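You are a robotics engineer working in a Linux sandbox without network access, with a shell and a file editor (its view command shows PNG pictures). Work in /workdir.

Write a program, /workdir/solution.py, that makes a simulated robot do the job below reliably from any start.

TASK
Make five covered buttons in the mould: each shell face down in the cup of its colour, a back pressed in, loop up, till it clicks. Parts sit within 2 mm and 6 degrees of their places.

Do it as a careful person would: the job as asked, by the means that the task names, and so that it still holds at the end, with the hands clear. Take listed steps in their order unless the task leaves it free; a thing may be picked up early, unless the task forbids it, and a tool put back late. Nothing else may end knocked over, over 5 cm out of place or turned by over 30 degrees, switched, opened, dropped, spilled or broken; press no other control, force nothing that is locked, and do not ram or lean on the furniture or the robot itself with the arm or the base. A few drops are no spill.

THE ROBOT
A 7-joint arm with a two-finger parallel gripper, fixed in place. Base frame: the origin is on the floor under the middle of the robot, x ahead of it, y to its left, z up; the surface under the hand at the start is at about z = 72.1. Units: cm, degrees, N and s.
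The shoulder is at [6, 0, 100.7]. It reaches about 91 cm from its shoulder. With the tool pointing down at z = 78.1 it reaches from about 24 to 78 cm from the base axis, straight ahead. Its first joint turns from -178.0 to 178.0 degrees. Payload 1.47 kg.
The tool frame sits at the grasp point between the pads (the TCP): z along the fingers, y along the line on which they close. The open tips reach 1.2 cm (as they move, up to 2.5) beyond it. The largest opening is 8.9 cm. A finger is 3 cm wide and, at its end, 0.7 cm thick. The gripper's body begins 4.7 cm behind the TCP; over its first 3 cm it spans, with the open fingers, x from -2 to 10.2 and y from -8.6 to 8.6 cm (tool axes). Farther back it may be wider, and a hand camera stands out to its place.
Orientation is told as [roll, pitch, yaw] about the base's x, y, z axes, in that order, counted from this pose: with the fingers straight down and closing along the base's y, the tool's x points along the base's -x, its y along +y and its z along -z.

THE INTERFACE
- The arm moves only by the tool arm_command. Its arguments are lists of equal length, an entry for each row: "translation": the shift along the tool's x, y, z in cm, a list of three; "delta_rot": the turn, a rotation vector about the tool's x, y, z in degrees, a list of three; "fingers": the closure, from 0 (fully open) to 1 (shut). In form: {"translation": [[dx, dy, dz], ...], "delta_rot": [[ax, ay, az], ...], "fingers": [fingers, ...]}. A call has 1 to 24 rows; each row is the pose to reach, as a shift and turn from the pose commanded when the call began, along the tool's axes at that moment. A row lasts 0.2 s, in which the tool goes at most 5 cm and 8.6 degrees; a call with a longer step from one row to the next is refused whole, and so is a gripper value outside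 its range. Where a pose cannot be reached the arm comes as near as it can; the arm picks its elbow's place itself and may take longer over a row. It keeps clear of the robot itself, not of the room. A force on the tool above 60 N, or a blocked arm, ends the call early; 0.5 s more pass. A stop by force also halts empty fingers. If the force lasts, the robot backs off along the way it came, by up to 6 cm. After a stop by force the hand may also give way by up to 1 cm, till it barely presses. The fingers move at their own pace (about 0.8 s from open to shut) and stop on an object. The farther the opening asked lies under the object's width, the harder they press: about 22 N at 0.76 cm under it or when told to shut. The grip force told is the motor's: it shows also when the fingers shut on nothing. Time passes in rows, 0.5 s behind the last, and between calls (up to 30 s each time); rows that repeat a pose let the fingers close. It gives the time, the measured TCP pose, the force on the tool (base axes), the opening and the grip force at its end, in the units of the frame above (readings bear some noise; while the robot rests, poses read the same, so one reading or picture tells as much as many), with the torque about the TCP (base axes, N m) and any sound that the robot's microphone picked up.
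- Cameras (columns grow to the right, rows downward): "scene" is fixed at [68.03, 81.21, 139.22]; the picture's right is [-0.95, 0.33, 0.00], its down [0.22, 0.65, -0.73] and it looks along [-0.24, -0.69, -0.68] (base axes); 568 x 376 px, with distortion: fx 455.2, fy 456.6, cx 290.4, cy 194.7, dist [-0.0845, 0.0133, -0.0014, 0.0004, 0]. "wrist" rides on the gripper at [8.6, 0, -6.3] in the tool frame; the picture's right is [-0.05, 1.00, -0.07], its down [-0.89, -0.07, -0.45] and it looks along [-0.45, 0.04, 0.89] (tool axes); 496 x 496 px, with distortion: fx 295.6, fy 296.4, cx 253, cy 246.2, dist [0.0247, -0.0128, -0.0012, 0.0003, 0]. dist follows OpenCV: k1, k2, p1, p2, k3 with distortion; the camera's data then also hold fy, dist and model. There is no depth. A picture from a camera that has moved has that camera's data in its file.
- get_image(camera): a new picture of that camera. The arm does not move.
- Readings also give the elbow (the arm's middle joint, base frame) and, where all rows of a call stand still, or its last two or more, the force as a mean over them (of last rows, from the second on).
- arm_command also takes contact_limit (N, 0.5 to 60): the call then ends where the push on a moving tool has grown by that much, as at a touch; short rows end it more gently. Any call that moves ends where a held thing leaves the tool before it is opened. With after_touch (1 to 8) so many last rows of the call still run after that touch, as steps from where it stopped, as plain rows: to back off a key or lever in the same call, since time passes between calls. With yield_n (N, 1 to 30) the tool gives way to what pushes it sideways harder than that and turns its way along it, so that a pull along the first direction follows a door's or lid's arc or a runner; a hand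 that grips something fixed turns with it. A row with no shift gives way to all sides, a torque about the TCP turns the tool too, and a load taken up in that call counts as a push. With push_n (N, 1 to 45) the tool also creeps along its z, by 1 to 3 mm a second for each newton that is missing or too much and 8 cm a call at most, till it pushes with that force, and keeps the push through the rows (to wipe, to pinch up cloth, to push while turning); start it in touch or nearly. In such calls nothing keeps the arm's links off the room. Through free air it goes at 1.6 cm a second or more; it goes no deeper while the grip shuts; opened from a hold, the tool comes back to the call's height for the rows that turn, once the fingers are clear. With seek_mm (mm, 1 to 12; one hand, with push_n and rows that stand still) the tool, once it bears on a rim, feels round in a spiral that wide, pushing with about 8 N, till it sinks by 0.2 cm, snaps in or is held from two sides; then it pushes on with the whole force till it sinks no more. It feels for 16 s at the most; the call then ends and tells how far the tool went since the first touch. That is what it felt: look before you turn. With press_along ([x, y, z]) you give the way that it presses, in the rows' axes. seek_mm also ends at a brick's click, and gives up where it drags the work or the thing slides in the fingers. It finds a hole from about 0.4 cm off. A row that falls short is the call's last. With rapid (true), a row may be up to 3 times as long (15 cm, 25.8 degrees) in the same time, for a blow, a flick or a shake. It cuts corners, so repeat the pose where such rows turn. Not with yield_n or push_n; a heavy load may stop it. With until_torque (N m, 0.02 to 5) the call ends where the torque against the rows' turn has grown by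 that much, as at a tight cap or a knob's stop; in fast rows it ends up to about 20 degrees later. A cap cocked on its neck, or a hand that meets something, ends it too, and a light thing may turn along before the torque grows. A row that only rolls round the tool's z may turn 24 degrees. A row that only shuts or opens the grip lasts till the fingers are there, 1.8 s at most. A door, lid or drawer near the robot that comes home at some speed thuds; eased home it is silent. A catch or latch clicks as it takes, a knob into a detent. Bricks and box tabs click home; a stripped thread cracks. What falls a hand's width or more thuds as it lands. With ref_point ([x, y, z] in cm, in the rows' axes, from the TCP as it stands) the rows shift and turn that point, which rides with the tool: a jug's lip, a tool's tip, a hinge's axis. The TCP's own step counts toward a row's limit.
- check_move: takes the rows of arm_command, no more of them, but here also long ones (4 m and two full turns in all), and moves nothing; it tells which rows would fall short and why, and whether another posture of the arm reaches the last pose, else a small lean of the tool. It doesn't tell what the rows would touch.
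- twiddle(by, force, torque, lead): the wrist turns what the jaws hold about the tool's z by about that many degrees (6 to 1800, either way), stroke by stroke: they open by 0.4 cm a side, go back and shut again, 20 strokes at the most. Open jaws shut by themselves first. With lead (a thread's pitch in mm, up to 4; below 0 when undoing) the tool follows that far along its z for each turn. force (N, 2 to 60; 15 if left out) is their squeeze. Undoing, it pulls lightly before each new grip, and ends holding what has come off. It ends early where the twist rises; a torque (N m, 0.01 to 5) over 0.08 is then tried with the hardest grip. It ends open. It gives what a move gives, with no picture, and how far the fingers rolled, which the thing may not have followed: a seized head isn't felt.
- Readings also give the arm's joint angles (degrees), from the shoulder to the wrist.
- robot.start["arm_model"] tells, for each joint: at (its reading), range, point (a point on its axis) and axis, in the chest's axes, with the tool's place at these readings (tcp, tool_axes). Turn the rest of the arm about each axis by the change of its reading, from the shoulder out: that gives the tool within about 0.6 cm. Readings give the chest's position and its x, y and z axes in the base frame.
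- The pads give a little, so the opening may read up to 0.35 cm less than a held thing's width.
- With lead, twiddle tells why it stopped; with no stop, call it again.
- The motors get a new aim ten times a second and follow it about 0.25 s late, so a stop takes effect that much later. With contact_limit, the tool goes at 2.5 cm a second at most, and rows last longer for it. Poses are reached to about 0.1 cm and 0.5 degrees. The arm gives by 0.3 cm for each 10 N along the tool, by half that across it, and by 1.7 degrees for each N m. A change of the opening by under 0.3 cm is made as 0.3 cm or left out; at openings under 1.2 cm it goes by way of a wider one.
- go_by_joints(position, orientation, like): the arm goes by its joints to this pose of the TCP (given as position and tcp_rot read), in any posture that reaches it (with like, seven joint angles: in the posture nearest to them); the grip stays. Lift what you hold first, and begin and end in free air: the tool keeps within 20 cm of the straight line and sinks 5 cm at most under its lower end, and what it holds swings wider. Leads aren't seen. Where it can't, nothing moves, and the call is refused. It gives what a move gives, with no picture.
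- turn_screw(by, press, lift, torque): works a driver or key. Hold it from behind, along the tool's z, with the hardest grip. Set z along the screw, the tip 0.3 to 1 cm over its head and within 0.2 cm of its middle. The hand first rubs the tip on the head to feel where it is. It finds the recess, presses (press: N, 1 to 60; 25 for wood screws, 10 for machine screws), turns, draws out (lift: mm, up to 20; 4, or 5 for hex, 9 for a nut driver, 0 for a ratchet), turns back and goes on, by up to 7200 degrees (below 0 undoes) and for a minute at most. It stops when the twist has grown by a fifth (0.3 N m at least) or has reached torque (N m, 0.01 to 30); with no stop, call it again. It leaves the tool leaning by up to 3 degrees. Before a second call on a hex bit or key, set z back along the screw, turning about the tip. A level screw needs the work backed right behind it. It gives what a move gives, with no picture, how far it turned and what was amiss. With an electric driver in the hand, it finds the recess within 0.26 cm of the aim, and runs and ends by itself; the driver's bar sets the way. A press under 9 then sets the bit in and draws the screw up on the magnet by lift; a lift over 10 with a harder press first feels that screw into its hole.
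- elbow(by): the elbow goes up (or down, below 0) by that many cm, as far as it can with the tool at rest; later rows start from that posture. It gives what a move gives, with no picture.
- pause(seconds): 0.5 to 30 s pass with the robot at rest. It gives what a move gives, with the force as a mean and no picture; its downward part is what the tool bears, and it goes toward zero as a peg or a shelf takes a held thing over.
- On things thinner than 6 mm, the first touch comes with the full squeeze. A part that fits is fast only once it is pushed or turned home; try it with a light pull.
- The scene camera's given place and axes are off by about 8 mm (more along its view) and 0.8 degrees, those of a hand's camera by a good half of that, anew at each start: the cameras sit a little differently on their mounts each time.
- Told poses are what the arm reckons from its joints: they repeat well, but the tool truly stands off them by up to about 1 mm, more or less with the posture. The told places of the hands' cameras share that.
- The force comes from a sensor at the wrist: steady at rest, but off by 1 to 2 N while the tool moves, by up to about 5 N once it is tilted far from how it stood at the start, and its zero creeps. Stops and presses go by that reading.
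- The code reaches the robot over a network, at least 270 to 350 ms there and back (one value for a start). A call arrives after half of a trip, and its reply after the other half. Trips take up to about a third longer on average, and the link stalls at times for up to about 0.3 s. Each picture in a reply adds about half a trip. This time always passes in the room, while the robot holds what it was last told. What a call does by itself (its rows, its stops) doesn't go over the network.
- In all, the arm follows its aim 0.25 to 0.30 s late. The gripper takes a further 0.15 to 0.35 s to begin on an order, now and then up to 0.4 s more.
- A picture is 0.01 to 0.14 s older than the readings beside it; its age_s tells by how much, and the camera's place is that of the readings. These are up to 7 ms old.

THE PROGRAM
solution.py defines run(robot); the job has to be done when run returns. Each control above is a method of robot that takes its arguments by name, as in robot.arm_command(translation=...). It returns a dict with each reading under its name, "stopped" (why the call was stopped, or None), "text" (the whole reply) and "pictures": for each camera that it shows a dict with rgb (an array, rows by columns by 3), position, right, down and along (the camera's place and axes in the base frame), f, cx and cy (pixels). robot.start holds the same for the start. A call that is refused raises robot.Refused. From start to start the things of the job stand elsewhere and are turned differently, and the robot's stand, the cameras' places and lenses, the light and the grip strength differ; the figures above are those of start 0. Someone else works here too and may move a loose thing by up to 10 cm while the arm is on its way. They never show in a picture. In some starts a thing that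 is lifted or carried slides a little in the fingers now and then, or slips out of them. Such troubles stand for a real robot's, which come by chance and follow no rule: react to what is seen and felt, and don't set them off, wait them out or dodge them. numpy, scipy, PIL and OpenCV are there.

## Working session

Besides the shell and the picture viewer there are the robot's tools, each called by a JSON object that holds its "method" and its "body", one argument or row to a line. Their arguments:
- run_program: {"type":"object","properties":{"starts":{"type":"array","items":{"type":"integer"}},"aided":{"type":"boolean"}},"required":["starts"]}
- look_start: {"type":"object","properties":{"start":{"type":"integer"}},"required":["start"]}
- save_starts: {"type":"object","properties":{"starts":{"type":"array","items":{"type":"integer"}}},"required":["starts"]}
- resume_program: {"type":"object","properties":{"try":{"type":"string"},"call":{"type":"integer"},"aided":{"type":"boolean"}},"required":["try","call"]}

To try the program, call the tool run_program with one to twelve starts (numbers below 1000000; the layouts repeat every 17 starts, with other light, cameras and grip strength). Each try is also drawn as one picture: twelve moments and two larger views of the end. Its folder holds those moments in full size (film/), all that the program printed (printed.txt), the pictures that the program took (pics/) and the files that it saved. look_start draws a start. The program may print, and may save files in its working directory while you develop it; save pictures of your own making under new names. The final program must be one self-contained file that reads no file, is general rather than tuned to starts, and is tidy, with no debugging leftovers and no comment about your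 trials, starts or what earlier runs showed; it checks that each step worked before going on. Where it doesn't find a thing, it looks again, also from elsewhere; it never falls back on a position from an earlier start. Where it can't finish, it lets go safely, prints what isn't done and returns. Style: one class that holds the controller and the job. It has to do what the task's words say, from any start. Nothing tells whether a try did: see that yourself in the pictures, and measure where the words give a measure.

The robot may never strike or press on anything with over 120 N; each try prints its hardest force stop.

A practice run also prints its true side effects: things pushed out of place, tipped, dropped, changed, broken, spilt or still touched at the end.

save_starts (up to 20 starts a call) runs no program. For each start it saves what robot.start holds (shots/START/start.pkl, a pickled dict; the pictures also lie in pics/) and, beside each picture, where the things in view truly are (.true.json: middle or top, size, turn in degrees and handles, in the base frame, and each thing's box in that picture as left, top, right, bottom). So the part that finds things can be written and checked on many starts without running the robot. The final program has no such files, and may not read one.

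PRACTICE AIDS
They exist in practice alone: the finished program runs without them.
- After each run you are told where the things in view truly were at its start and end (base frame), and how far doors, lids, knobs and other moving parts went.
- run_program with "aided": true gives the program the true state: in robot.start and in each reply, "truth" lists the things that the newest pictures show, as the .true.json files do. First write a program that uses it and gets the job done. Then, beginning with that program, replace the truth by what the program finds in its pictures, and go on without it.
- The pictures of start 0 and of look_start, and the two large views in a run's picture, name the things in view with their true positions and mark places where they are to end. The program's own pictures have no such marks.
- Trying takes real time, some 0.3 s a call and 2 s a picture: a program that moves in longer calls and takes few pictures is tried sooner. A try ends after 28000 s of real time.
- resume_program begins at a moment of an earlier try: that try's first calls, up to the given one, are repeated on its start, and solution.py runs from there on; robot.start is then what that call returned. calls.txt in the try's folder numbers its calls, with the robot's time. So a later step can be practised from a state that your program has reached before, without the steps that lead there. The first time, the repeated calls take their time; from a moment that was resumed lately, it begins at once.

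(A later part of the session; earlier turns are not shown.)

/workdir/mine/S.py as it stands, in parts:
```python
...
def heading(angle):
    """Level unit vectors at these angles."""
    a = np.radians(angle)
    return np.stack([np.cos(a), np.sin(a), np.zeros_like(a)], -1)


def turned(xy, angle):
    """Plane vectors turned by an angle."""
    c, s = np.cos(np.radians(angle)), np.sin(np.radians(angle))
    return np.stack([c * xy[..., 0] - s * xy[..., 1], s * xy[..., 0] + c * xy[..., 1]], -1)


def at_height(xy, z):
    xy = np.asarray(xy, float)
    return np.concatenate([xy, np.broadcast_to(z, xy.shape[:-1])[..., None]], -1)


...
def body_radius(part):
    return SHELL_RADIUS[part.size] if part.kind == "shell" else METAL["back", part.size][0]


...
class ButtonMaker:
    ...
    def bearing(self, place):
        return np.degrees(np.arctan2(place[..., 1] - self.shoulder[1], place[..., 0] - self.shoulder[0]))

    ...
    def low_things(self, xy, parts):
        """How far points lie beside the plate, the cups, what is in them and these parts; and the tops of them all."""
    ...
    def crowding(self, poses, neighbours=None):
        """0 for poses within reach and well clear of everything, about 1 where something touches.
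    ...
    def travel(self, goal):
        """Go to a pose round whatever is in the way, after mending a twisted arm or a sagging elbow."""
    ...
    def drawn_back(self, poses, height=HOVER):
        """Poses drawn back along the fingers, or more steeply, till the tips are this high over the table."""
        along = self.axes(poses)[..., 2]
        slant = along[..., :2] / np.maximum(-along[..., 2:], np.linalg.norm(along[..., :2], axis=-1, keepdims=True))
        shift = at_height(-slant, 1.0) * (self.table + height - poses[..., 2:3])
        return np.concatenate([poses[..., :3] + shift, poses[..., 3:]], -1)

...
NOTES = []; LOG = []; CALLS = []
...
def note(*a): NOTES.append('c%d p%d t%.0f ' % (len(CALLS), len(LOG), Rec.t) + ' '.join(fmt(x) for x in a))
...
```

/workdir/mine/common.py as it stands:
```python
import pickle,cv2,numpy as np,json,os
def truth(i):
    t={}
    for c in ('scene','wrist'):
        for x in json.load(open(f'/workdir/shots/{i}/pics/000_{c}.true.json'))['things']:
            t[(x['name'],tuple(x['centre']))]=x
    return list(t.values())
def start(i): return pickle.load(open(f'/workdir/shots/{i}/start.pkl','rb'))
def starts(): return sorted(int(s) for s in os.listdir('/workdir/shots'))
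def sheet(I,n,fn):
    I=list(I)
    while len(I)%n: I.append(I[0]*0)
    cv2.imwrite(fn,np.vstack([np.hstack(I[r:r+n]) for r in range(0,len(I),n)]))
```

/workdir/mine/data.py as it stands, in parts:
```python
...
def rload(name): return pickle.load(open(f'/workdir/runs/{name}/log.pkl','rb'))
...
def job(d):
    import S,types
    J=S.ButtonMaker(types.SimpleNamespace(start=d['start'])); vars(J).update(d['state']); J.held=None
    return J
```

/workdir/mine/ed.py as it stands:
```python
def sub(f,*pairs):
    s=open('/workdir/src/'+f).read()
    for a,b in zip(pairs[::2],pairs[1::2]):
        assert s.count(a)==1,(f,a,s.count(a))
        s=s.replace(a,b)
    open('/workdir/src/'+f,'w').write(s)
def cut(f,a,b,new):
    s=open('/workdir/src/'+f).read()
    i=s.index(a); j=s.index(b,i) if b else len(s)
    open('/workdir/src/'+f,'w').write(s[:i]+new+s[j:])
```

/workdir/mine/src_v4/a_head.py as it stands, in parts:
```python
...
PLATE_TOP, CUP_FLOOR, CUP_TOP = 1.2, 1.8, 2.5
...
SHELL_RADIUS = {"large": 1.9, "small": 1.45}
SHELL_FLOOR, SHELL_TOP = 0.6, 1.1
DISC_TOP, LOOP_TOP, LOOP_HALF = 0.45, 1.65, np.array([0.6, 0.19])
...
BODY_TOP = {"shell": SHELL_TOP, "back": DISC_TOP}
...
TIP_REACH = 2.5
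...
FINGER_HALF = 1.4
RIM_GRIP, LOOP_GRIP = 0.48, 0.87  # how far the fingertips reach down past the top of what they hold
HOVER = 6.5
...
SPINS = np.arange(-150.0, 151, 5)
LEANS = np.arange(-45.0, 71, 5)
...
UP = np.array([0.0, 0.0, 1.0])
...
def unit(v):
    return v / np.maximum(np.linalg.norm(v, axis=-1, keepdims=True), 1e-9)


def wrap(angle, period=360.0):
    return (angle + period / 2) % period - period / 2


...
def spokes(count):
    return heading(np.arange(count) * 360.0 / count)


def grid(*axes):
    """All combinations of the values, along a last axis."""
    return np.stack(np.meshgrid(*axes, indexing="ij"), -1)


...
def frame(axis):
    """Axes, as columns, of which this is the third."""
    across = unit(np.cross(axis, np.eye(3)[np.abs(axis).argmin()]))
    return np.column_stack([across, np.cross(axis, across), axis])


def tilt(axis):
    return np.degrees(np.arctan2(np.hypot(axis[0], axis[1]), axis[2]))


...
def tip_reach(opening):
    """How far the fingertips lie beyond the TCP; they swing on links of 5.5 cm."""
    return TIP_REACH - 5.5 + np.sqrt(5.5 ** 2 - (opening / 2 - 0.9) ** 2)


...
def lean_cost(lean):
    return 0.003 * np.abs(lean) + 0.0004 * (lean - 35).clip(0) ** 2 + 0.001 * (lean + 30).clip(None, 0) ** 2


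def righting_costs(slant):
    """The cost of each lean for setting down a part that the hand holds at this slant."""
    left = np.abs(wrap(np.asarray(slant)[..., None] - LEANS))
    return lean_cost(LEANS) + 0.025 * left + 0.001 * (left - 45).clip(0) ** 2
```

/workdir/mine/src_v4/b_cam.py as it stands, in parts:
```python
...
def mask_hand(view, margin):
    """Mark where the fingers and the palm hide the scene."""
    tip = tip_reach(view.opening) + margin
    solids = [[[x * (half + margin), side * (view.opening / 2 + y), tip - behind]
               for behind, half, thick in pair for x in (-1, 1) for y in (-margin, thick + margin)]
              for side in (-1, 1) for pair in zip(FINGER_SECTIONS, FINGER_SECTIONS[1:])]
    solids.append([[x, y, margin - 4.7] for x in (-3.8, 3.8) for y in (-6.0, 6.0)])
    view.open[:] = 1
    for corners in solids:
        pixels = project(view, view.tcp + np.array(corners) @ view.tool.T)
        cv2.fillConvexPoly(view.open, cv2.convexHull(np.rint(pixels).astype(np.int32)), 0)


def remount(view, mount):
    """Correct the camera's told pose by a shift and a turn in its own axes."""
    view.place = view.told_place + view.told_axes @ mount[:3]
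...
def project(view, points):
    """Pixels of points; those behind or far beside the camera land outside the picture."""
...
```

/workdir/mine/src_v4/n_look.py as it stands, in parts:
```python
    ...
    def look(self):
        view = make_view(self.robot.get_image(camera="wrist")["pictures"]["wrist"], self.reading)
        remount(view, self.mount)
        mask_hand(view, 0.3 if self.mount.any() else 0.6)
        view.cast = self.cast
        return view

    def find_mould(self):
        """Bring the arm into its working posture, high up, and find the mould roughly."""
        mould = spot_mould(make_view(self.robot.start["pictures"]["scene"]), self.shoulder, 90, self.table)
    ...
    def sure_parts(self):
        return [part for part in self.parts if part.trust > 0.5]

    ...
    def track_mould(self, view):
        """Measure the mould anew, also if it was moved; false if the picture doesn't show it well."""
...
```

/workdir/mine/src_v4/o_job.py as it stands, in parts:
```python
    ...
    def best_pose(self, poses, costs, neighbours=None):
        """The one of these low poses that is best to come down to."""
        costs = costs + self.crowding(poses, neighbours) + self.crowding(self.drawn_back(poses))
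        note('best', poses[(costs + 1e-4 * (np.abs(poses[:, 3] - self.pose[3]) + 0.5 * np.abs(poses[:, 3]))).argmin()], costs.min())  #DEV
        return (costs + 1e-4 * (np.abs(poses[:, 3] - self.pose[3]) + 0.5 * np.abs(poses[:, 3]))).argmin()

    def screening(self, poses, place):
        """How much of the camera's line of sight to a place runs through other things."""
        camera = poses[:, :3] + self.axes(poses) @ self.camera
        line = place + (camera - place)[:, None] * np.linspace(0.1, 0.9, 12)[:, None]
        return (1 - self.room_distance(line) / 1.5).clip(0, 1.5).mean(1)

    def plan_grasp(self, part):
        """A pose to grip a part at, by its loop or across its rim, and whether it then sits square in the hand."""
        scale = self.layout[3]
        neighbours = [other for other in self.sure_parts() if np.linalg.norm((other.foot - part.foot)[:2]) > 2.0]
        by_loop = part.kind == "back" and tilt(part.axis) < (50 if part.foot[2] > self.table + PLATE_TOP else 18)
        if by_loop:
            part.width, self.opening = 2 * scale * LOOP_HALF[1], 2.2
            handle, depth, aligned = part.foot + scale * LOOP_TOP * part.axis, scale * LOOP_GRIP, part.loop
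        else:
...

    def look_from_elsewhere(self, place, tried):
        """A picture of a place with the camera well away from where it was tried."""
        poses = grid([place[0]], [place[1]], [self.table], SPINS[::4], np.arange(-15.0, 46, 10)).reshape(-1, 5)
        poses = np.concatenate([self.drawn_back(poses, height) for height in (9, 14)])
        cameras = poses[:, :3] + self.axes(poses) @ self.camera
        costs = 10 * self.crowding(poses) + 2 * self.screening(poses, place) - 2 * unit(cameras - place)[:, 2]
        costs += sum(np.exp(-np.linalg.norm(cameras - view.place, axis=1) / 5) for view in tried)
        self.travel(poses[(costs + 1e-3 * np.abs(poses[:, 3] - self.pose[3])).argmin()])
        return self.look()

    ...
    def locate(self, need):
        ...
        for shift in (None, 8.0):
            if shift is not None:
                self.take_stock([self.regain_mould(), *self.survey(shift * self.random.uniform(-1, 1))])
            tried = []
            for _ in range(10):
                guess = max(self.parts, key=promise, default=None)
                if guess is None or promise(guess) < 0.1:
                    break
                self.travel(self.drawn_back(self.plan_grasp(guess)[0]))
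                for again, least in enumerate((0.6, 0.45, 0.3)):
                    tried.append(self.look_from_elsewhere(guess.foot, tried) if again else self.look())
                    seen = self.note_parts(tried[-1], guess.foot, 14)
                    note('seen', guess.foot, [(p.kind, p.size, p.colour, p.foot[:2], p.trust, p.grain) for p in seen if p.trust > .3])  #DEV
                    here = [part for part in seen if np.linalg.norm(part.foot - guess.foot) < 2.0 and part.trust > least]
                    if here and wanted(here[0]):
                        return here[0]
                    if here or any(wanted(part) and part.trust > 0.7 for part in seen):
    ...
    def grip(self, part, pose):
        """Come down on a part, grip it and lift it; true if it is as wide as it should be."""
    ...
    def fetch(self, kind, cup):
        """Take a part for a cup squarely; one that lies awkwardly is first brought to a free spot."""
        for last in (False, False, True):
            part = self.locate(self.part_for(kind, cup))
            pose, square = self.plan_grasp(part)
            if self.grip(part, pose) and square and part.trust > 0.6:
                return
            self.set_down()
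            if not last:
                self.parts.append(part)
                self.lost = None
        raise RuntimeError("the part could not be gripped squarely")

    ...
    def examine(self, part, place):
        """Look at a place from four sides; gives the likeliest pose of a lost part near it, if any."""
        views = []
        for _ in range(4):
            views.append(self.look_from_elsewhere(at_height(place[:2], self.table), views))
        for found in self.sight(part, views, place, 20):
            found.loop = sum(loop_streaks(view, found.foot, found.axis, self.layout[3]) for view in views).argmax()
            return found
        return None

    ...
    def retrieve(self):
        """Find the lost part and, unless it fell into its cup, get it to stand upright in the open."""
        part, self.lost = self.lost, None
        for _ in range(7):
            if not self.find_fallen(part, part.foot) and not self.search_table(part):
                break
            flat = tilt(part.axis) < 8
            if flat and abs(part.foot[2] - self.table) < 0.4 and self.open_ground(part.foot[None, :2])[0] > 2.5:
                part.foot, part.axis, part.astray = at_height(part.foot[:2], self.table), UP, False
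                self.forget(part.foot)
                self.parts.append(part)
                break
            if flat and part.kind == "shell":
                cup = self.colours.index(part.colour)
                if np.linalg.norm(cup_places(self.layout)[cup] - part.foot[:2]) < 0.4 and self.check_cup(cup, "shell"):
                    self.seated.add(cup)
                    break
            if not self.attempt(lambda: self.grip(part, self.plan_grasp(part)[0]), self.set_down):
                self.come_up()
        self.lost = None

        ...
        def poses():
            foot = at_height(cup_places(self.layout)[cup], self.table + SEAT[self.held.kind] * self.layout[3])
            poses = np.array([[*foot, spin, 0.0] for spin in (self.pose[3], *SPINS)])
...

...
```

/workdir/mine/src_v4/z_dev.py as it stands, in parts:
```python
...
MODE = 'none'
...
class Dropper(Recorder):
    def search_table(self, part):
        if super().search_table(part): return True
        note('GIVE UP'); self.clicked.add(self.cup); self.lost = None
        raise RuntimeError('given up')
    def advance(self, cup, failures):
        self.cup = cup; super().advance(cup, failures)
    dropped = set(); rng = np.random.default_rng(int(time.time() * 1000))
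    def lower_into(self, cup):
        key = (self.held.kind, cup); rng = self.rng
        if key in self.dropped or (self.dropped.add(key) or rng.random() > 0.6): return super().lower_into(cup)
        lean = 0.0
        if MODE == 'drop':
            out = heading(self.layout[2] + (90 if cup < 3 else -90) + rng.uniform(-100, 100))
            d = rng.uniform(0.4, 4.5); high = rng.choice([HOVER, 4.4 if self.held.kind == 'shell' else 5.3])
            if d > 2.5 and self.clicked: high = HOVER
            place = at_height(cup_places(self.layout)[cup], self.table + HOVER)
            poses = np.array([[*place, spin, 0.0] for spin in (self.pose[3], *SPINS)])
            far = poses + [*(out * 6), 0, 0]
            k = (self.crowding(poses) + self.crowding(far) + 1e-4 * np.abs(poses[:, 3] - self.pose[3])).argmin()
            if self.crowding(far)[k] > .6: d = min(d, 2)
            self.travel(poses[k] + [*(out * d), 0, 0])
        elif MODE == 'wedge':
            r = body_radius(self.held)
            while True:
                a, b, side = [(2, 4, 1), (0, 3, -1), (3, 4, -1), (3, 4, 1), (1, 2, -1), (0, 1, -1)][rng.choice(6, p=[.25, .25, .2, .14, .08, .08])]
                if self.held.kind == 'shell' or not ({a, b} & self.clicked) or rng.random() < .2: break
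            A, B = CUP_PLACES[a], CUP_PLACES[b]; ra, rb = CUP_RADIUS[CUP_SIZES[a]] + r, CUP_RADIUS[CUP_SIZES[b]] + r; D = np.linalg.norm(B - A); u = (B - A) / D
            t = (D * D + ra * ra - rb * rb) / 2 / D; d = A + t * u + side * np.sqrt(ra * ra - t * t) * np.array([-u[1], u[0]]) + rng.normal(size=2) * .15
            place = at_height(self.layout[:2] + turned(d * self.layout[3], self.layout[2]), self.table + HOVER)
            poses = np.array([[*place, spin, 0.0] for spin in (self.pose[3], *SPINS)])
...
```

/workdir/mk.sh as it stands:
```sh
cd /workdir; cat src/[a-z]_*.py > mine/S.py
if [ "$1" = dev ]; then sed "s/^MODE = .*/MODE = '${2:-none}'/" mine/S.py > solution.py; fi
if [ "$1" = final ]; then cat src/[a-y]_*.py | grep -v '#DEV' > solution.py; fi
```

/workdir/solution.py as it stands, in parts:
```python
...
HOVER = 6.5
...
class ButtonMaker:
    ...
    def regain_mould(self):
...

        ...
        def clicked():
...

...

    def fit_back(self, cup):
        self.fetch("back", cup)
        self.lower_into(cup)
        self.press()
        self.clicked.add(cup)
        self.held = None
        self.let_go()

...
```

View /workdir/mine/s.png

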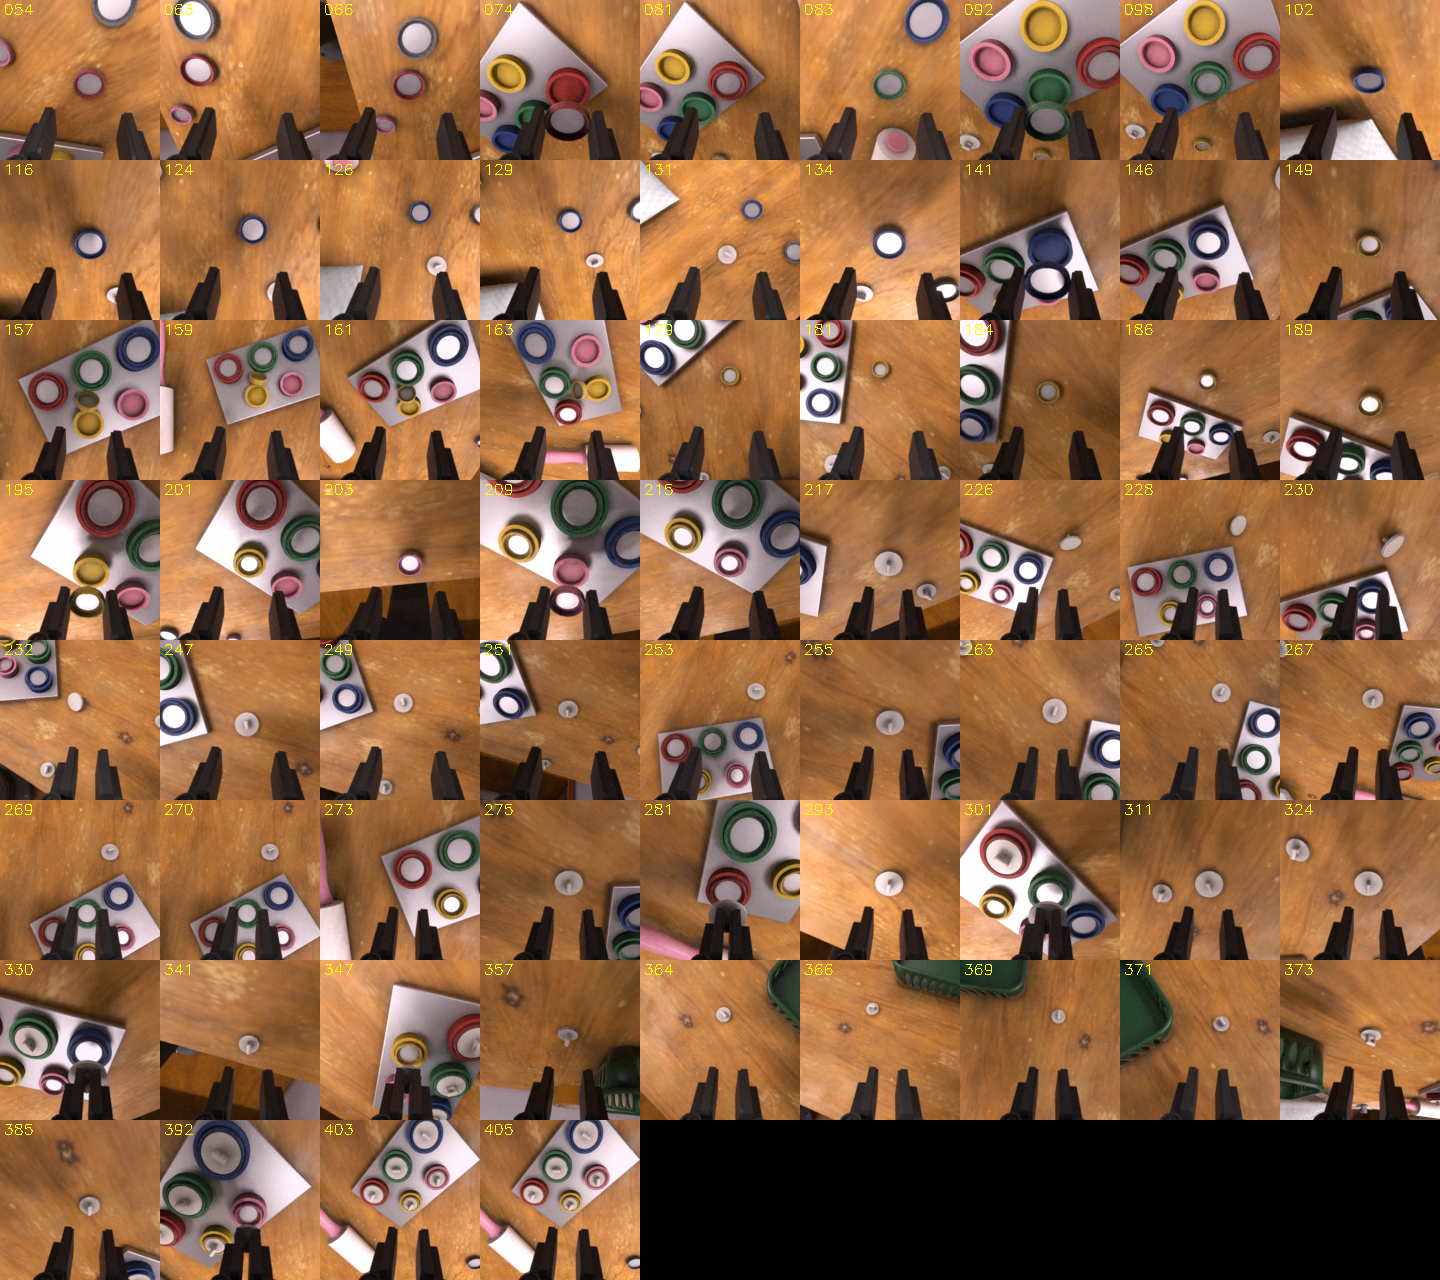

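```bash
cd /workdir && cat mine/ed.py && cat > mine/e1.py <<'E'
import sys; sys.path.insert(0,'mine')
from ed import *
sub('a_head.py', 'SHELL_FLOOR, SHELL_TOP = 0.6, 1.1', 'SHELL_FLOOR, SHELL_TOP, SHELL_WALL = 0.6, 1.1, 0.3',
 'RIM_GRIP, LOOP_GRIP = 0.48, 0.87  #', 'RIM_GRIP, LOOP_GRIP, WALL_GRIP = 0.48, 0.87, 0.4  #')
sub('b_cam.py', '''    for corners in solids:
        pixels = project(view, view.tcp + np.array(corners) @ view.tool.T)
        cv2.fillConvexPoly(view.open, cv2.convexHull(np.rint(pixels).astype(np.int32)), 0)
''', '''    for corners in solids:
        mask_solid(view, view.tcp + np.array(corners) @ view.tool.T)


def mask_solid(view, corners):
    cv2.fillConvexPoly(view.open, cv2.convexHull(np.rint(project(view, corners)).astype(np.int32)), 0)
''')
sub('n_look.py', '''        mask_hand(view, 0.3 if self.mount.any() else 0.6)
''', '''        mask_hand(view, 0.3 if self.mount.any() else 0.6)
        if part := self.held:
            rim = (self.layout[3] * body_radius(part) + 0.1) * spokes(24) @ frame(part.upward).T
            body = part.offset + np.concatenate([rim, rim + BODY_TOP[part.kind] * part.upward])
            mask_solid(view, self.pose[:3] + body @ self.aim_axes.T)
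''')
cut('o_job.py', '    def plan_grasp(self, part):', '    def look_from_elsewhere', '''    def handles(self, part):
        """The ways to grip a part: a back by its loop, anything across its rim, a stray shell also by its wall."""
        scale = self.layout[3]
        if part.kind == "back" and tilt(part.axis) < (50 if part.foot[2] > self.table + PLATE_TOP else 18):
            return [SimpleNamespace(name="loop", height=scale * LOOP_TOP, asides=[0.0], width=2 * scale * LOOP_HALF[1],
                                    play=1.8, depth=scale * LOOP_GRIP, heading=part.loop)]
        radius, downhill = scale * body_radius(part), np.degrees(np.arctan2(part.axis[1], part.axis[0]))
        rim = SimpleNamespace(name="rim", height=scale * BODY_TOP[part.kind] * (1 + part.axis[2]) / 2, asides=[0.0],
                              width=2 * radius, play=1.2, depth=scale * RIM_GRIP + 0.3 * part.astray, heading=downhill)
        wall = SimpleNamespace(name="wall", height=scale * SHELL_TOP, asides=(radius - SHELL_WALL / 2) * np.array([-1, 1]),
                               width=SHELL_WALL, play=1.1, depth=WALL_GRIP, heading=downhill)
        return [rim, wall] if part.kind == "shell" and part.astray and tilt(part.axis) < 65 else [rim]

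    def finger_lifts(self, poses, part, handle, neighbours):
        """How far these grip poses have to rise for the fingers to close freely."""
        scale = self.layout[3]
        across = np.outer([-1, 1], [handle.width / 2 + 0.1, self.opening / 2, self.opening / 2 + 0.65]).ravel()
        ends = grid(np.linspace(-FINGER_HALF, FINGER_HALF, 7), across, [0.0]).reshape(-1, 3)
        edges = grid([-FINGER_HALF, FINGER_HALF], across, [-0.35, -0.7, -1.05, -1.4, -1.9, -2.5]).reshape(-1, 3)
        corners = poses[:, None, :3] + np.concatenate([ends, edges]) @ np.swapaxes(self.axes(poses), 1, 2)
        sides, tops = self.low_things(corners[..., :2], neighbours)
        sunk = np.where(sides < 0.2, tops, self.table + 0.12).max(-1) - corners[..., 2]
        if handle.name != "rim":
            over = (corners - part.foot) @ frame(part.axis) / scale
            inset = body_radius(part) - np.linalg.norm(over[..., :2], axis=-1)
            face = DISC_TOP if part.kind == "back" else np.where(inset > SHELL_WALL, SHELL_FLOOR, SHELL_TOP)
            on_part = inset > (-0.2 if part.kind == "back" else 0.0)
            sunk = np.where(on_part, np.maximum(sunk, scale * (face - over[..., 2]) / part.axis[2]), sunk)
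        return (sunk.max(1) + 0.12).clip(0)

    def grasp_by(self, part, handle):
        """The best pose to grip a part at by this handle, its cost, and whether the part then sits square in the hand."""
        neighbours = [other for other in self.sure_parts() if np.linalg.norm((other.foot - part.foot)[:2]) > 2.0]
        self.opening = handle.width + handle.play
        middle = part.foot + handle.height * part.axis
        aligned = handle.heading - self.bearing(middle)
        choices = grid(*middle[:, None], SPINS + wrap(aligned, 5), LEANS, 0.35 * np.arange(-3, 4), handle.asides).reshape(-1, 7)
        poses, (spins, leans, shifts, asides) = choices[:, :5], choices[:, 3:].T
        axes = self.axes(poses)
        upward = part.axis @ axes
        poses[:, :3] += shifts[:, None] * axes[..., 0] + handle.depth * axes[..., 2]
        poses[:, :3] += asides[:, None] * unit(axes[..., 1] - upward[:, 1:2] * part.axis)
        lifts = self.finger_lifts(poses, part, handle, neighbours)
        holds = np.minimum(handle.depth + lifts * axes[:, 2, 2], FINGER_HALF - np.abs(shifts + lifts * axes[:, 2, 0]))
        poses[:, :3] += lifts[:, None] * UP + (TIP_REACH - tip_reach(handle.width)) * axes[..., 2]

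        askew = np.abs(wrap(spins - aligned, 180)) * (handle.name == "loop")
        square = (leans == 0) & (shifts == 0) & (asides == 0) & (lifts == 0) & (askew < 1)
        costs = 0.3 * ~square + 0.004 * askew + 0.05 * np.abs(shifts) + 5 * (0.55 - holds).clip(0) ** 2
        costs += (1 if handle.name == "loop" else 10) * upward[:, 1] ** 2 + self.screening(self.drawn_back(poses), part.foot)
        costs += lean_cost(leans) + righting_costs(np.degrees(np.arctan2(upward[:, 0], -upward[:, 2]))).min(1)
        for failed in self.failed_grasps:
            offsets = np.abs((poses[:, :3] - failed[:3]) @ self.axes(failed))
            costs += 0.25 * (axes * self.axes(failed)).sum(1).prod(1) ** 8 * (offsets < [2.5, 0.9, 2.5]).all(1)
        best = self.best_pose(poses, costs, neighbours)
        if handle.name == "rim" and not part.astray and self.crowding(poses[best]) > 1:
            self.opening = handle.width + 0.55
        note('plan', handle.name, poses[best], 'shift', shifts[best], asides[best], 'lift', lifts[best], 'hold', holds[best], square[best], costs[best], upward[best])  #DEV
        return SimpleNamespace(pose=poses[best], cost=costs[best] + self.crowding(poses[best]), square=square[best],
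                               width=handle.width, opening=self.opening)

    def plan_grasp(self, part):
        """Choose how to grip a part, and the opening for it."""
        grasp = min((self.grasp_by(part, handle) for handle in self.handles(part)), key=lambda one: one.cost)
        part.width, self.opening = grasp.width, grasp.opening
        return grasp

''')
sub('o_job.py', 'self.plan_grasp(guess)[0]', 'self.plan_grasp(guess).pose', 'self.plan_grasp(part)[0]', 'self.plan_grasp(part).pose',
'''            pose, square = self.plan_grasp(part)
            if self.grip(part, pose) and square and part.trust > 0.6:''', '''            grasp = self.plan_grasp(part)
            if self.grip(part, grasp.pose) and grasp.square and part.trust > 0.6:''',
'''        for _ in range(4):
            self.travel(self.drawn_back(poses()[self.best_pose(poses(), 0.0)]))
            if not self.track_mould(self.look()):
''', '''        poor_view = 0.0
        for _ in range(4):
            self.travel(self.drawn_back(poses()[self.best_pose(poses(), poor_view)]))
            if not self.track_mould(self.look()):
                poor_view += 0.1 * (np.abs(poses()[:, 3] - self.pose[3]) < 30)
''')
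E
python3 mine/e1.py && sh mk.sh && sed -n '/def plan_grasp/,/def part_for/p' src/o_job.py | head -20; cat mine/t25.py | head -40
```

```text
def sub(f,*pairs):
    s=open('/workdir/src/'+f).read()
    for a,b in zip(pairs[::2],pairs[1::2]):
        assert s.count(a)==1,(f,a,s.count(a))
        s=s.replace(a,b)
    open('/workdir/src/'+f,'w').write(s)
def cut(f,a,b,new):
    s=open('/workdir/src/'+f).read()
    i=s.index(a); j=s.index(b,i) if b else len(s)
    open('/workdir/src/'+f,'w').write(s[:i]+new+s[j:])
    def plan_grasp(self, part):
        """Choose how to grip a part, and the opening for it."""
        grasp = min((self.grasp_by(part, handle) for handle in self.handles(part)), key=lambda one: one.cost)
        part.width, self.opening = grasp.width, grasp.opening
        return grasp

    def look_from_elsewhere(self, place, tried):
        """A picture of a place with the camera well away from where it was tried."""
        poses = grid([place[0]], [place[1]], [self.table], SPINS[::4], np.arange(-15.0, 46, 10)).reshape(-1, 5)
        poses = np.concatenate([self.drawn_back(poses, height) for height in (9, 14)])
        cameras = poses[:, :3] + self.axes(poses) @ self.camera
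        costs = 10 * self.crowding(poses) + 2 * self.screening(poses, place) - 2 * unit(cameras - place)[:, 2]
        costs += sum(np.exp(-np.linalg.norm(cameras - view.place, axis=1) / 5) for view in tried)
        self.travel(poses[(costs + 1e-3 * np.abs(poses[:, 3] - self.pose[3])).argmin()])
        return self.look()

    def part_for(self, kind, cup):
import sys,re,collections
from data import *
from S import *
np.set_printoptions(precision=3,suppress=True)
G=collections.defaultdict(list); V={'shell':[],'back':[]}; inner=[]; final=[]
for r in runs('01[178]*')+runs('021*'):
    d=rload(r); J=job(d); T=d['log'][-1][2]['truth']
    sh=[next((t for t in T if t['name']==f'{c} button shell'),None) for c in J.colours]
    if None in sh or r.endswith('t36') and r[:3]!='021': continue
    m=[t for t in T if 'mould' in t['name']][0]
    G[int(r[9:])%17].append(np.array([t['centre'][:2] for t in sh]))
    for l in open(f'/workdir/runs/{r}/notes.txt'):
        x=re.search(r'in cup (\w+) \[\[(\w+) \w+ \w+ \[(\S+) (\S+)',l)
        if x and x[1]==x[2]: V[x[1]].append([float(x[3]),float(x[4])])
dev=np.concatenate([np.linalg.norm(np.array(g)-np.mean(g,0),axis=-1).ravel() for g in G.values() if len(g)>2])
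print('spread between runs of a layout',len(dev),np.percentile(dev,[50,90,100]))
for k,v in V.items():
    v=np.array(v); print(k,len(v),'mean',v.mean(0),np.percentile(np.linalg.norm(v,axis=1),[50,90,99,100]),np.percentile(np.linalg.norm(v-v.mean(0),axis=1),[50,90,99,100]))
d=rload('021_start74'); J=job(d)
for v in rviews(d,[13,14,15,16]):
    L,_=fit_rings(lambda x: mould_rings(v,J.table,np.append(x,J.layout[3])),J.layout[:3],[1,1,10.],(.2,.1)); s=J.layout[3]
    print('inner radius minus shell radius',np.array([fit_rings(lambda x:[ring(v,at_height(c,J.table+CUP_TOP*s),x[0]*s)],[SHELL_RADIUS[z]+.1],1.,(.2,.1))[0][0]-SHELL_RADIUS[z] for c,z in zip(cup_places(np.append(L,s)),CUP_SIZES)]))
```

```bash
cd /workdir/mine && cat > t26.py <<'E'
from data import *
import S,time
from S import *
d=rload('028_start107'); J=job(d); J.parts=[]; J.failed_grasps=[]; sc=J.layout[3]
def P(size,xy,z,tl,az):
    ax=at_height(np.sin(np.radians(tl))*heading(az+J.layout[2])[:2],np.cos(np.radians(tl)))
    c=at_height(J.layout[:2]+turned(np.array(xy)*sc,J.layout[2]),J.table+z*sc)
    return SimpleNamespace(kind='shell',size=size,colour='x',axis=ax,foot=c-.55*sc*ax,astray=True)
for name,seated,p in [('small mid',{0,1,2,3},P('small',[0,-1.06],1.75,0,0)),('small side',{0,1,2},P('small',[-3,.5],1.75,0,0)),('133',{0,1},P('large',[-2.35,.72],2.6,40,-135)),
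   ('large edge',{0,1},P('large',[6.6,-1.5],1.75,0,0)),('small table',{0,1},P('small',[0,-12],.55,0,0)),('small plate',{0,1},P('small',[7,-4],1.75,0,0)),('lean on plate',{0,1},P('small',[0,-7],1.2,35,-90))]:
    J.seated=seated; J.clicked=set(); J.failed_grasps=[]; print(name)
    for k in range(3):
        S.NOTES.clear(); t=time.time(); g=J.plan_grasp(p); J.failed_grasps.append(g.pose)
        for n in S.NOTES:
            if 'plan' in n: print('   ',n[9:])
        print('    ->','%.2f'%g.width,'%.1fs'%(time.time()-t))
E
python3 t26.py; /usr/bin/time -v python3 t26.py 2>&1 | grep Maximum
```

```text
small mid
    plan rim [52.82 21.56 76.27 124.05 -30.00] shift -1.05 0.00 lift 1.16 hold -0.23 False 3.60 [-0.50 0.00 -0.87]
    plan wall [51.20 20.57 75.59 -0.95 -30.00] shift -1.05 1.29 lift 0.17 hold 0.25 False 0.99 [-0.50 0.00 -0.87]
    -> 0.30 1.8s
    plan rim [50.55 22.87 76.27 124.05 30.00] shift 1.05 0.00 lift 1.16 hold -0.23 False 3.60 [0.50 0.00 -0.87]
    plan wall [51.80 23.92 75.66 109.05 35.00] shift 1.05 1.29 lift 0.15 hold 0.26 False 0.98 [0.57 0.00 -0.82]
    -> 0.30 1.8s
    plan rim [50.55 22.87 76.27 124.05 30.00] shift 1.05 0.00 lift 1.16 hold -0.23 False 3.60 [0.50 0.00 -0.87]
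    plan wall [53.32 22.64 75.76 -60.95 40.00] shift 1.05 -1.29 lift 0.16 hold 0.25 False 1.06 [0.64 0.00 -0.77]
    -> 0.30 1.7s
small side
    plan rim [54.15 26.07 76.27 47.58 30.00] shift 1.05 0.00 lift 1.16 hold -0.23 False 3.60 [0.50 0.00 -0.87]
    plan wall [52.16 24.39 75.66 117.58 35.00] shift 1.05 -1.29 lift 0.15 hold 0.26 False 0.98 [0.57 0.00 -0.82]
    -> 0.30 1.6s
    plan rim [54.15 26.07 76.27 47.58 30.00] shift 1.05 0.00 lift 1.16 hold -0.23 False 3.60 [0.50 0.00 -0.87]
    plan wall [53.70 23.10 75.66 -72.42 35.00] shift 1.05 1.29 lift 0.15 hold 0.26 False 0.98 [0.57 0.00 -0.82]
    -> 0.30 1.6s
    plan rim [54.15 26.07 76.27 47.58 30.00] shift 1.05 0.00 lift 1.16 hold -0.23 False 3.60 [0.50 0.00 -0.87]
    plan wall [52.57 25.98 75.59 -22.42 -30.00] shift -1.05 -1.29 lift 0.17 hold 0.25 False 0.99 [-0.50 0.00 -0.87]
    -> 0.30 1.8s
133
    plan rim [54.02 23.14 75.93 75.90 -15.00] shift -1.05 0.00 lift 0.60 hold 0.19 False 1.63 [0.39 -0.22 -0.90]
    plan wall [51.63 24.26 75.85 100.82 5.00] shift 1.05 -1.73 lift 0.14 hold 0.26 False 1.00 [0.70 0.06 -0.71]
    -> 0.30 1.6s
    plan rim [54.02 23.14 75.93 75.90 -15.00] shift -1.05 0.00 lift 0.60 hold 0.19 False 1.63 [0.39 -0.22 -0.90]
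    plan wall [51.64 24.11 75.81 105.82 0.00] shift 1.05 -1.73 lift 0.12 hold 0.28 False 1.21 [0.63 0.11 -0.77]
    -> 0.30 1.6s
    plan rim [54.02 23.14 75.93 75.90 -15.00] shift -1.05 0.00 lift 0.60 hold 0.19 False 1.63 [0.39 -0.22 -0.90]
    plan wall [52.76 22.82 76.73 -79.18 60.00] shift 0.70 1.73 lift 0.28 hold 0.26 False 1.28 [0.34 -0.06 -0.94]
    -> 0.30 1.5s
large edge
    plan rim [50.74 15.32 75.31 125.06 -30.00] shift -0.70 0.00 lift 0.43 hold 0.40 False 0.62 [-0.50 0.00 -0.87]
    plan wall [48.05 14.97 75.66 130.06 35.00] shift 1.05 -1.73 lift 0.15 hold 0.26 False 0.98 [0.57 0.00 -0.82]
    -> 3.77 1.6s
    plan rim [49.20 16.73 75.47 110.06 35.00] shift 0.70 0.00 lift 0.49 hold 0.37 False 0.71 [0.57 0.00 -0.82]
    plan wall [48.05 14.97 75.66 130.06 35.00] shift 1.05 -1.73 lift 0.15 hold 0.26 False 0.98 [0.57 0.00 -0.82]
    -> 3.77 1.6s
    plan rim [50.74 15.32 75.31 125.06 -30.00] shift -0.70 0.00 lift 0.43 hold 0.40 False 0.87 [-0.50 0.00 -0.87]
    plan wall [48.05 14.97 75.66 130.06 35.00] shift 1.05 -1.73 lift 0.15 hold 0.26 False 0.98 [0.57 0.00 -0.82]
    -> 3.77 1.6s
small table
    plan rim [41.08 24.48 73.29 130.08 0.00] shift 0.00 0.00 lift 0.00 hold 0.78 True 0.00 [0.00 0.00 -1.00]
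    plan wall [39.67 23.53 74.48 130.08 35.00] shift 1.05 -1.29 lift 0.15 hold 0.26 False 0.98 [0.57 0.00 -0.82]
    -> 2.87 1.5s
    plan rim [41.08 24.48 73.29 80.08 0.00] shift 0.00 0.00 lift 0.00 hold 0.78 True 0.00 [0.00 0.00 -1.00]
    plan wall [39.67 23.53 74.48 130.08 35.00] shift 1.05 -1.29 lift 0.15 hold 0.26 False 0.98 [0.57 0.00 -0.82]
    -> 2.87 1.5s
    plan rim [41.08 24.48 73.29 30.08 0.00] shift 0.00 0.00 lift 0.00 hold 0.78 True 0.00 [0.00 0.00 -1.00]
    plan wall [39.67 23.53 74.48 130.08 35.00] shift 1.05 -1.29 lift 0.15 hold 0.26 False 0.98 [0.57 0.00 -0.82]
    -> 2.87 1.6s
small plate
    plan rim [47.38 16.04 74.48 68.80 0.00] shift 0.00 0.00 lift 0.00 hold 0.78 True 0.00 [0.00 0.00 -1.00]
    plan wall [45.77 15.49 75.66 128.80 35.00] shift 1.05 -1.29 lift 0.15 hold 0.26 False 0.98 [0.57 0.00 -0.82]
    -> 2.87 1.6s
    plan rim [47.38 16.04 74.48 18.80 0.00] shift 0.00 0.00 lift 0.00 hold 0.78 True 0.00 [0.00 0.00 -1.00]
    plan wall [45.77 15.49 75.66 128.80 35.00] shift 1.05 -1.29 lift 0.15 hold 0.26 False 0.98 [0.57 0.00 -0.82]
    -> 2.87 1.5s
    plan rim [47.38 16.04 74.48 43.80 0.00] shift 0.00 0.00 lift 0.00 hold 0.78 True 0.10 [0.00 0.00 -1.00]
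    plan wall [45.77 15.49 75.66 128.80 35.00] shift 1.05 -1.29 lift 0.15 hold 0.26 False 0.98 [0.57 0.00 -0.82]
    -> 2.87 1.5s
lean on plate
    plan rim [44.99 23.65 73.75 137.28 0.00] shift 0.70 0.00 lift 0.00 hold 0.70 False 0.44 [0.57 0.00 -0.82]
    plan wall [44.38 22.37 74.38 142.24 0.00] shift 1.05 -1.29 lift 0.15 hold 0.25 False 0.92 [0.57 0.05 -0.82]
    -> 2.87 1.6s
    plan rim [45.39 23.56 73.81 137.28 -25.00] shift 0.70 0.00 lift 0.28 hold 0.53 False 0.49 [0.17 0.00 -0.98]
    plan wall [44.38 22.37 74.38 142.24 0.00] shift 1.05 -1.29 lift 0.15 hold 0.25 False 0.92 [0.57 0.05 -0.82]
    -> 2.87 1.6s
    plan rim [44.92 23.66 73.82 137.28 5.00] shift 0.70 0.00 lift 0.00 hold 0.70 False 0.74 [0.64 0.00 -0.77]
    plan wall [44.38 22.37 74.38 142.24 0.00] shift 1.05 -1.29 lift 0.15 hold 0.25 False 0.92 [0.57 0.05 -0.82]
    -> 2.87 1.5s
```

```bash
cd /workdir && cat > mine/e2.py <<'E'
import sys; sys.path.insert(0,'mine')
from ed import *
sub('z_dev.py', "rng.random() > 0.6): return", "rng.random() > (0.6 if MODE != 'pocket' else [0, .4, 1, 1, 1][cup])): return",
"        elif MODE == 'wedge':", """        elif MODE == 'pocket':
            d = np.array([[0, -1.06], [-3, .5], [3, .5]])[rng.choice(3, p=[.5, .25, .25])] + rng.normal(size=2) * (.05 if cup > 2 else .6)
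            place = at_height(self.layout[:2] + turned(d * self.layout[3], self.layout[2]), self.table + HOVER)
            poses = np.array([[*place, spin, 0.0] for spin in (self.pose[3], *SPINS)])
            self.travel(poses[(self.crowding(poses) + 1e-4 * np.abs(poses[:, 3] - self.pose[3])).argmin()])
            high = 3.4 if cup > 2 else 5.5
        elif MODE == 'wedge':""",
"    dropped = set();", """    def fit_back(self, cup):
        if MODE != 'pocket': return super().fit_back(cup)
        self.clicked.add(cup)
    def inspect(self):
        if MODE != 'pocket': return super().inspect()
        self.regain_mould()
    dropped = set();""")
E
python3 mine/e2.py && sh mk.sh dev pocket && python3 -c "import ast;ast.parse(open('solution.py').read())"
```

```text
(no output)
```

{"method": "run_program", "body": {
  "starts": [107,116,119,122],
  "aided": true
}}

```text
start 107: the program ran to its end; ended at 583 s after 256 calls; force stops 0; side effects: none; picture: runs/032_start107/film.png
truly, at the start (base frame, cm): red button shell middle [37.1, 30.2, 73.5], turned -143.0 degrees; green button shell middle [43.4, 45.1, 73.5], turned -4.0 degrees; blue button shell middle [37.8, 50.0, 73.5], turned 40.0 degrees; yellow button shell middle [64.6, 11.3, 73.5], turned -36.0 degrees; pink button shell middle [33.1, 20.8, 73.5], turned 114.0 degrees; large button back middle [72.1, -4.1, 73.8], turned 179.0 degrees; large button back middle [28.1, 44.3, 73.8], turned 68.0 degrees; large button back middle [54.8, 5.0, 73.8], turned 3.0 degrees; small button back middle [51.5, -0.3, 73.8], turned -123.0 degrees; small button back middle [73.1, 1.6, 73.8], turned -46.0 degrees; grey button shell middle [29.0, 32.5, 73.5], turned 98.0 degrees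; button mould middle [52.8, 22.0, 74.2], turned -102.0 degrees; lint roller middle [60.5, 38.6, 75.5], turned 151.0 degrees
truly, at the end (base frame, cm): red button shell middle [56.8, 27.2, 75.3], turned -161.0 degrees; green button shell middle [55.6, 21.4, 75.3], turned -33.0 degrees; blue button shell middle [54.2, 15.6, 75.3], turned 1.0 degrees; yellow button shell middle [50.5, 25.5, 75.3], turned -19.0 degrees; pink button shell middle [49.3, 19.7, 75.3], turned 81.0 degrees; large button back middle [72.1, -4.1, 73.8], turned 179.0 degrees; large button back middle [28.1, 44.3, 73.8], turned 68.0 degrees; large button back middle [54.8, 5.0, 73.8], turned 3.0 degrees; small button back middle [51.5, -0.3, 73.8], turned -123.0 degrees; small button back middle [73.1, 1.6, 73.8], turned -46.0 degrees; button mould middle [52.8, 22.0, 74.2], turned -102.0 degrees; lint roller middle [60.5, 38.6, 75.5], turned 151.0 degrees; grey button shell middle [29.0, 32.5, 73.5], turned 98.0 degrees; small green basket middle [89.0, 3.7, 75.9], turned 135.0 degrees
Trouble: the part slipped out of the fingers
Trouble: dropped on purpose
Trouble: dropped on purpose
Trouble: dropped on purpose
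Trouble: the part slipped out of the fingers

start 116: the program ran to its end; ended at 718 s after 312 calls; force stops 0; side effects: none; picture: runs/032_start116/film.png
truly, at the start (base frame, cm): red button shell middle [50.0, 65.2, 73.0], turned -119.0 degrees; green button shell middle [30.8, 52.6, 73.0], turned 109.0 degrees; blue button shell middle [20.5, 54.9, 73.0], turned -142.0 degrees; yellow button shell middle [32.1, 67.7, 73.0], turned -46.0 degrees; pink button shell middle [43.4, 17.9, 73.0], turned 80.0 degrees; large button back middle [56.4, 40.0, 73.2], turned -139.0 degrees; large button back middle [49.9, 25.3, 73.2], turned -116.0 degrees; large button back middle [34.1, 29.4, 73.2], turned -98.0 degrees; small button back middle [27.5, 43.3, 73.2], turned 50.0 degrees; small button back middle [59.1, 8.6, 73.2], turned 71.0 degrees; grey button shell middle [20.0, 47.5, 73.0], turned 95.0 degrees; button mould middle [41.6, 38.2, 73.7], turned -28.0 degrees; lint roller middle [46.4, 54.8, 83.3], turned 178.0 degrees
truly, at the end (base frame, cm): red button shell middle [37.5, 43.0, 74.7], turned -126.0 degrees; green button shell middle [42.7, 40.3, 74.7], turned 98.0 degrees; blue button shell middle [48.0, 37.7, 74.7], turned -103.0 degrees; yellow button shell middle [37.6, 36.6, 74.7], turned -43.0 degrees; pink button shell middle [42.8, 34.0, 74.7], turned 156.0 degrees; large button back middle [56.4, 40.0, 73.2], turned -139.0 degrees; large button back middle [49.9, 25.3, 73.2], turned -116.0 degrees; large button back middle [34.1, 29.4, 73.2], turned -98.0 degrees; small button back middle [27.5, 43.3, 73.2], turned 50.0 degrees; small button back middle [59.1, 8.6, 73.2], turned 71.0 degrees; button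 mould middle [41.5, 37.9, 73.7], turned -27.0 degrees; lint roller middle [46.4, 54.8, 83.3], turned 178.0 degrees; grey button shell middle [20.0, 47.5, 73.0], turned 95.0 degrees; small green basket middle [72.9, 26.5, 75.6], turned 169.0 degrees
Trouble: dropped on purpose
Trouble: dropped on purpose
Trouble: the part slipped out of the fingers
Trouble: dropped on purpose
Trouble: the part slipped out of the fingers
Trouble: dropped on purpose

start 119: the program ran to its end; ended at 679 s after 287 calls; force stops 0; side effects: none; picture: runs/032_start119/film.png
truly, at the start (base frame, cm): red button shell middle [59.7, 2.6, 72.7], turned -14.0 degrees; green button shell middle [51.5, 8.7, 72.7], turned -134.0 degrees; blue button shell middle [46.9, 16.5, 72.7], turned 132.0 degrees; yellow button shell middle [80.0, -2.7, 72.7], turned -27.0 degrees; pink button shell middle [42.5, 39.3, 72.7], turned 126.0 degrees; large button back middle [51.1, 48.0, 72.9], turned -22.0 degrees; large button back middle [43.2, 30.9, 72.9], turned 33.0 degrees; large button back middle [63.0, -5.6, 72.9], turned 10.0 degrees; small button back middle [66.8, 9.8, 72.9], turned 168.0 degrees; small button back middle [79.4, 21.8, 72.9], turned 168.0 degrees
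truly, at the end (base frame, cm): red button shell middle [57.6, 26.4, 74.4], turned -142.0 degrees; green button shell middle [61.6, 22.1, 74.4], turned -20.0 degrees; blue button shell middle [65.6, 17.7, 74.4], turned 124.0 degrees; yellow button shell middle [55.4, 20.4, 74.4], turned 29.0 degrees; pink button shell middle [59.3, 16.0, 74.4], turned 111.0 degrees; large button back middle [51.1, 48.0, 72.9], turned -22.0 degrees; large button back middle [43.2, 30.9, 72.9], turned 33.0 degrees; large button back middle [63.0, -5.6, 72.9], turned 10.0 degrees; small button back middle [66.8, 9.8, 72.9], turned 168.0 degrees; small button back middle [79.4, 21.8, 72.9], turned 168.0 degrees; button mould middle [59.5, 20.2, 73.3], turned -48.0 degrees; lint roller middle [68.3, 35.6, 74.6], turned 87.0 degrees; grey button shell middle [37.0, 33.0, 72.7], turned 117.0 degrees; small green basket middle [92.9, 6.7, 74.9], turned 124.0 degrees
Trouble: dropped on purpose
Trouble: dropped on purpose
Trouble: the part slipped out of the fingers
Trouble: dropped on purpose
Trouble: dropped on purpose

start 122: the program ran to its end; ended at 636 s after 272 calls; force stops 0; side effects: none; picture: runs/032_start122/film.png
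truly, at the start (base frame, cm): red button shell middle [24.7, 44.9, 72.6], turned 37.0 degrees; green button shell middle [58.7, 36.6, 72.6], turned -178.0 degrees; blue button shell middle [77.5, 27.9, 72.6], turned 177.0 degrees; yellow button shell middle [46.8, 67.5, 72.6], turned -34.0 degrees; pink button shell middle [34.3, 33.3, 72.6], turned 105.0 degrees; large button back middle [72.5, 25.6, 72.8], turned 135.0 degrees; large button back middle [58.1, 27.4, 72.8], turned 31.0 degrees; large button back middle [61.1, 43.1, 72.8], turned -59.0 degrees; small button back middle [41.4, 30.9, 72.8], turned 157.0 degrees; small button back middle [31.8, 54.1, 72.8], turned -12.0 degrees
truly, at the end (base frame, cm): red button shell middle [40.9, 47.9, 74.3], turned 24.0 degrees; green button shell middle [46.6, 47.6, 74.3], turned -164.0 degrees; blue button shell middle [52.3, 47.3, 74.3], turned -141.0 degrees; yellow button shell middle [43.5, 42.2, 74.3], turned -92.0 degrees; pink button shell middle [49.2, 41.9, 74.3], turned 113.0 degrees; large button back middle [72.5, 25.6, 72.8], turned 135.0 degrees; large button back middle [58.1, 27.4, 72.8], turned 31.0 degrees; large button back middle [61.1, 43.1, 72.8], turned -59.0 degrees; small button back middle [41.4, 30.9, 72.8], turned 157.0 degrees; small button back middle [31.8, 54.1, 72.8], turned -12.0 degrees; button mould middle [46.5, 44.9, 73.2], turned -3.0 degrees; lint roller middle [45.0, 59.8, 82.4], turned 157.0 degrees; grey button shell middle [21.2, 50.8, 72.6], turned 133.0 degrees; small green basket middle [81.9, 41.5, 75.1], turned 173.0 degrees
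Trouble: dropped on purpose
Trouble: the fingers missed the part
Trouble: dropped on purpose
Trouble: dropped on purpose
Trouble: the fingers missed the part
```

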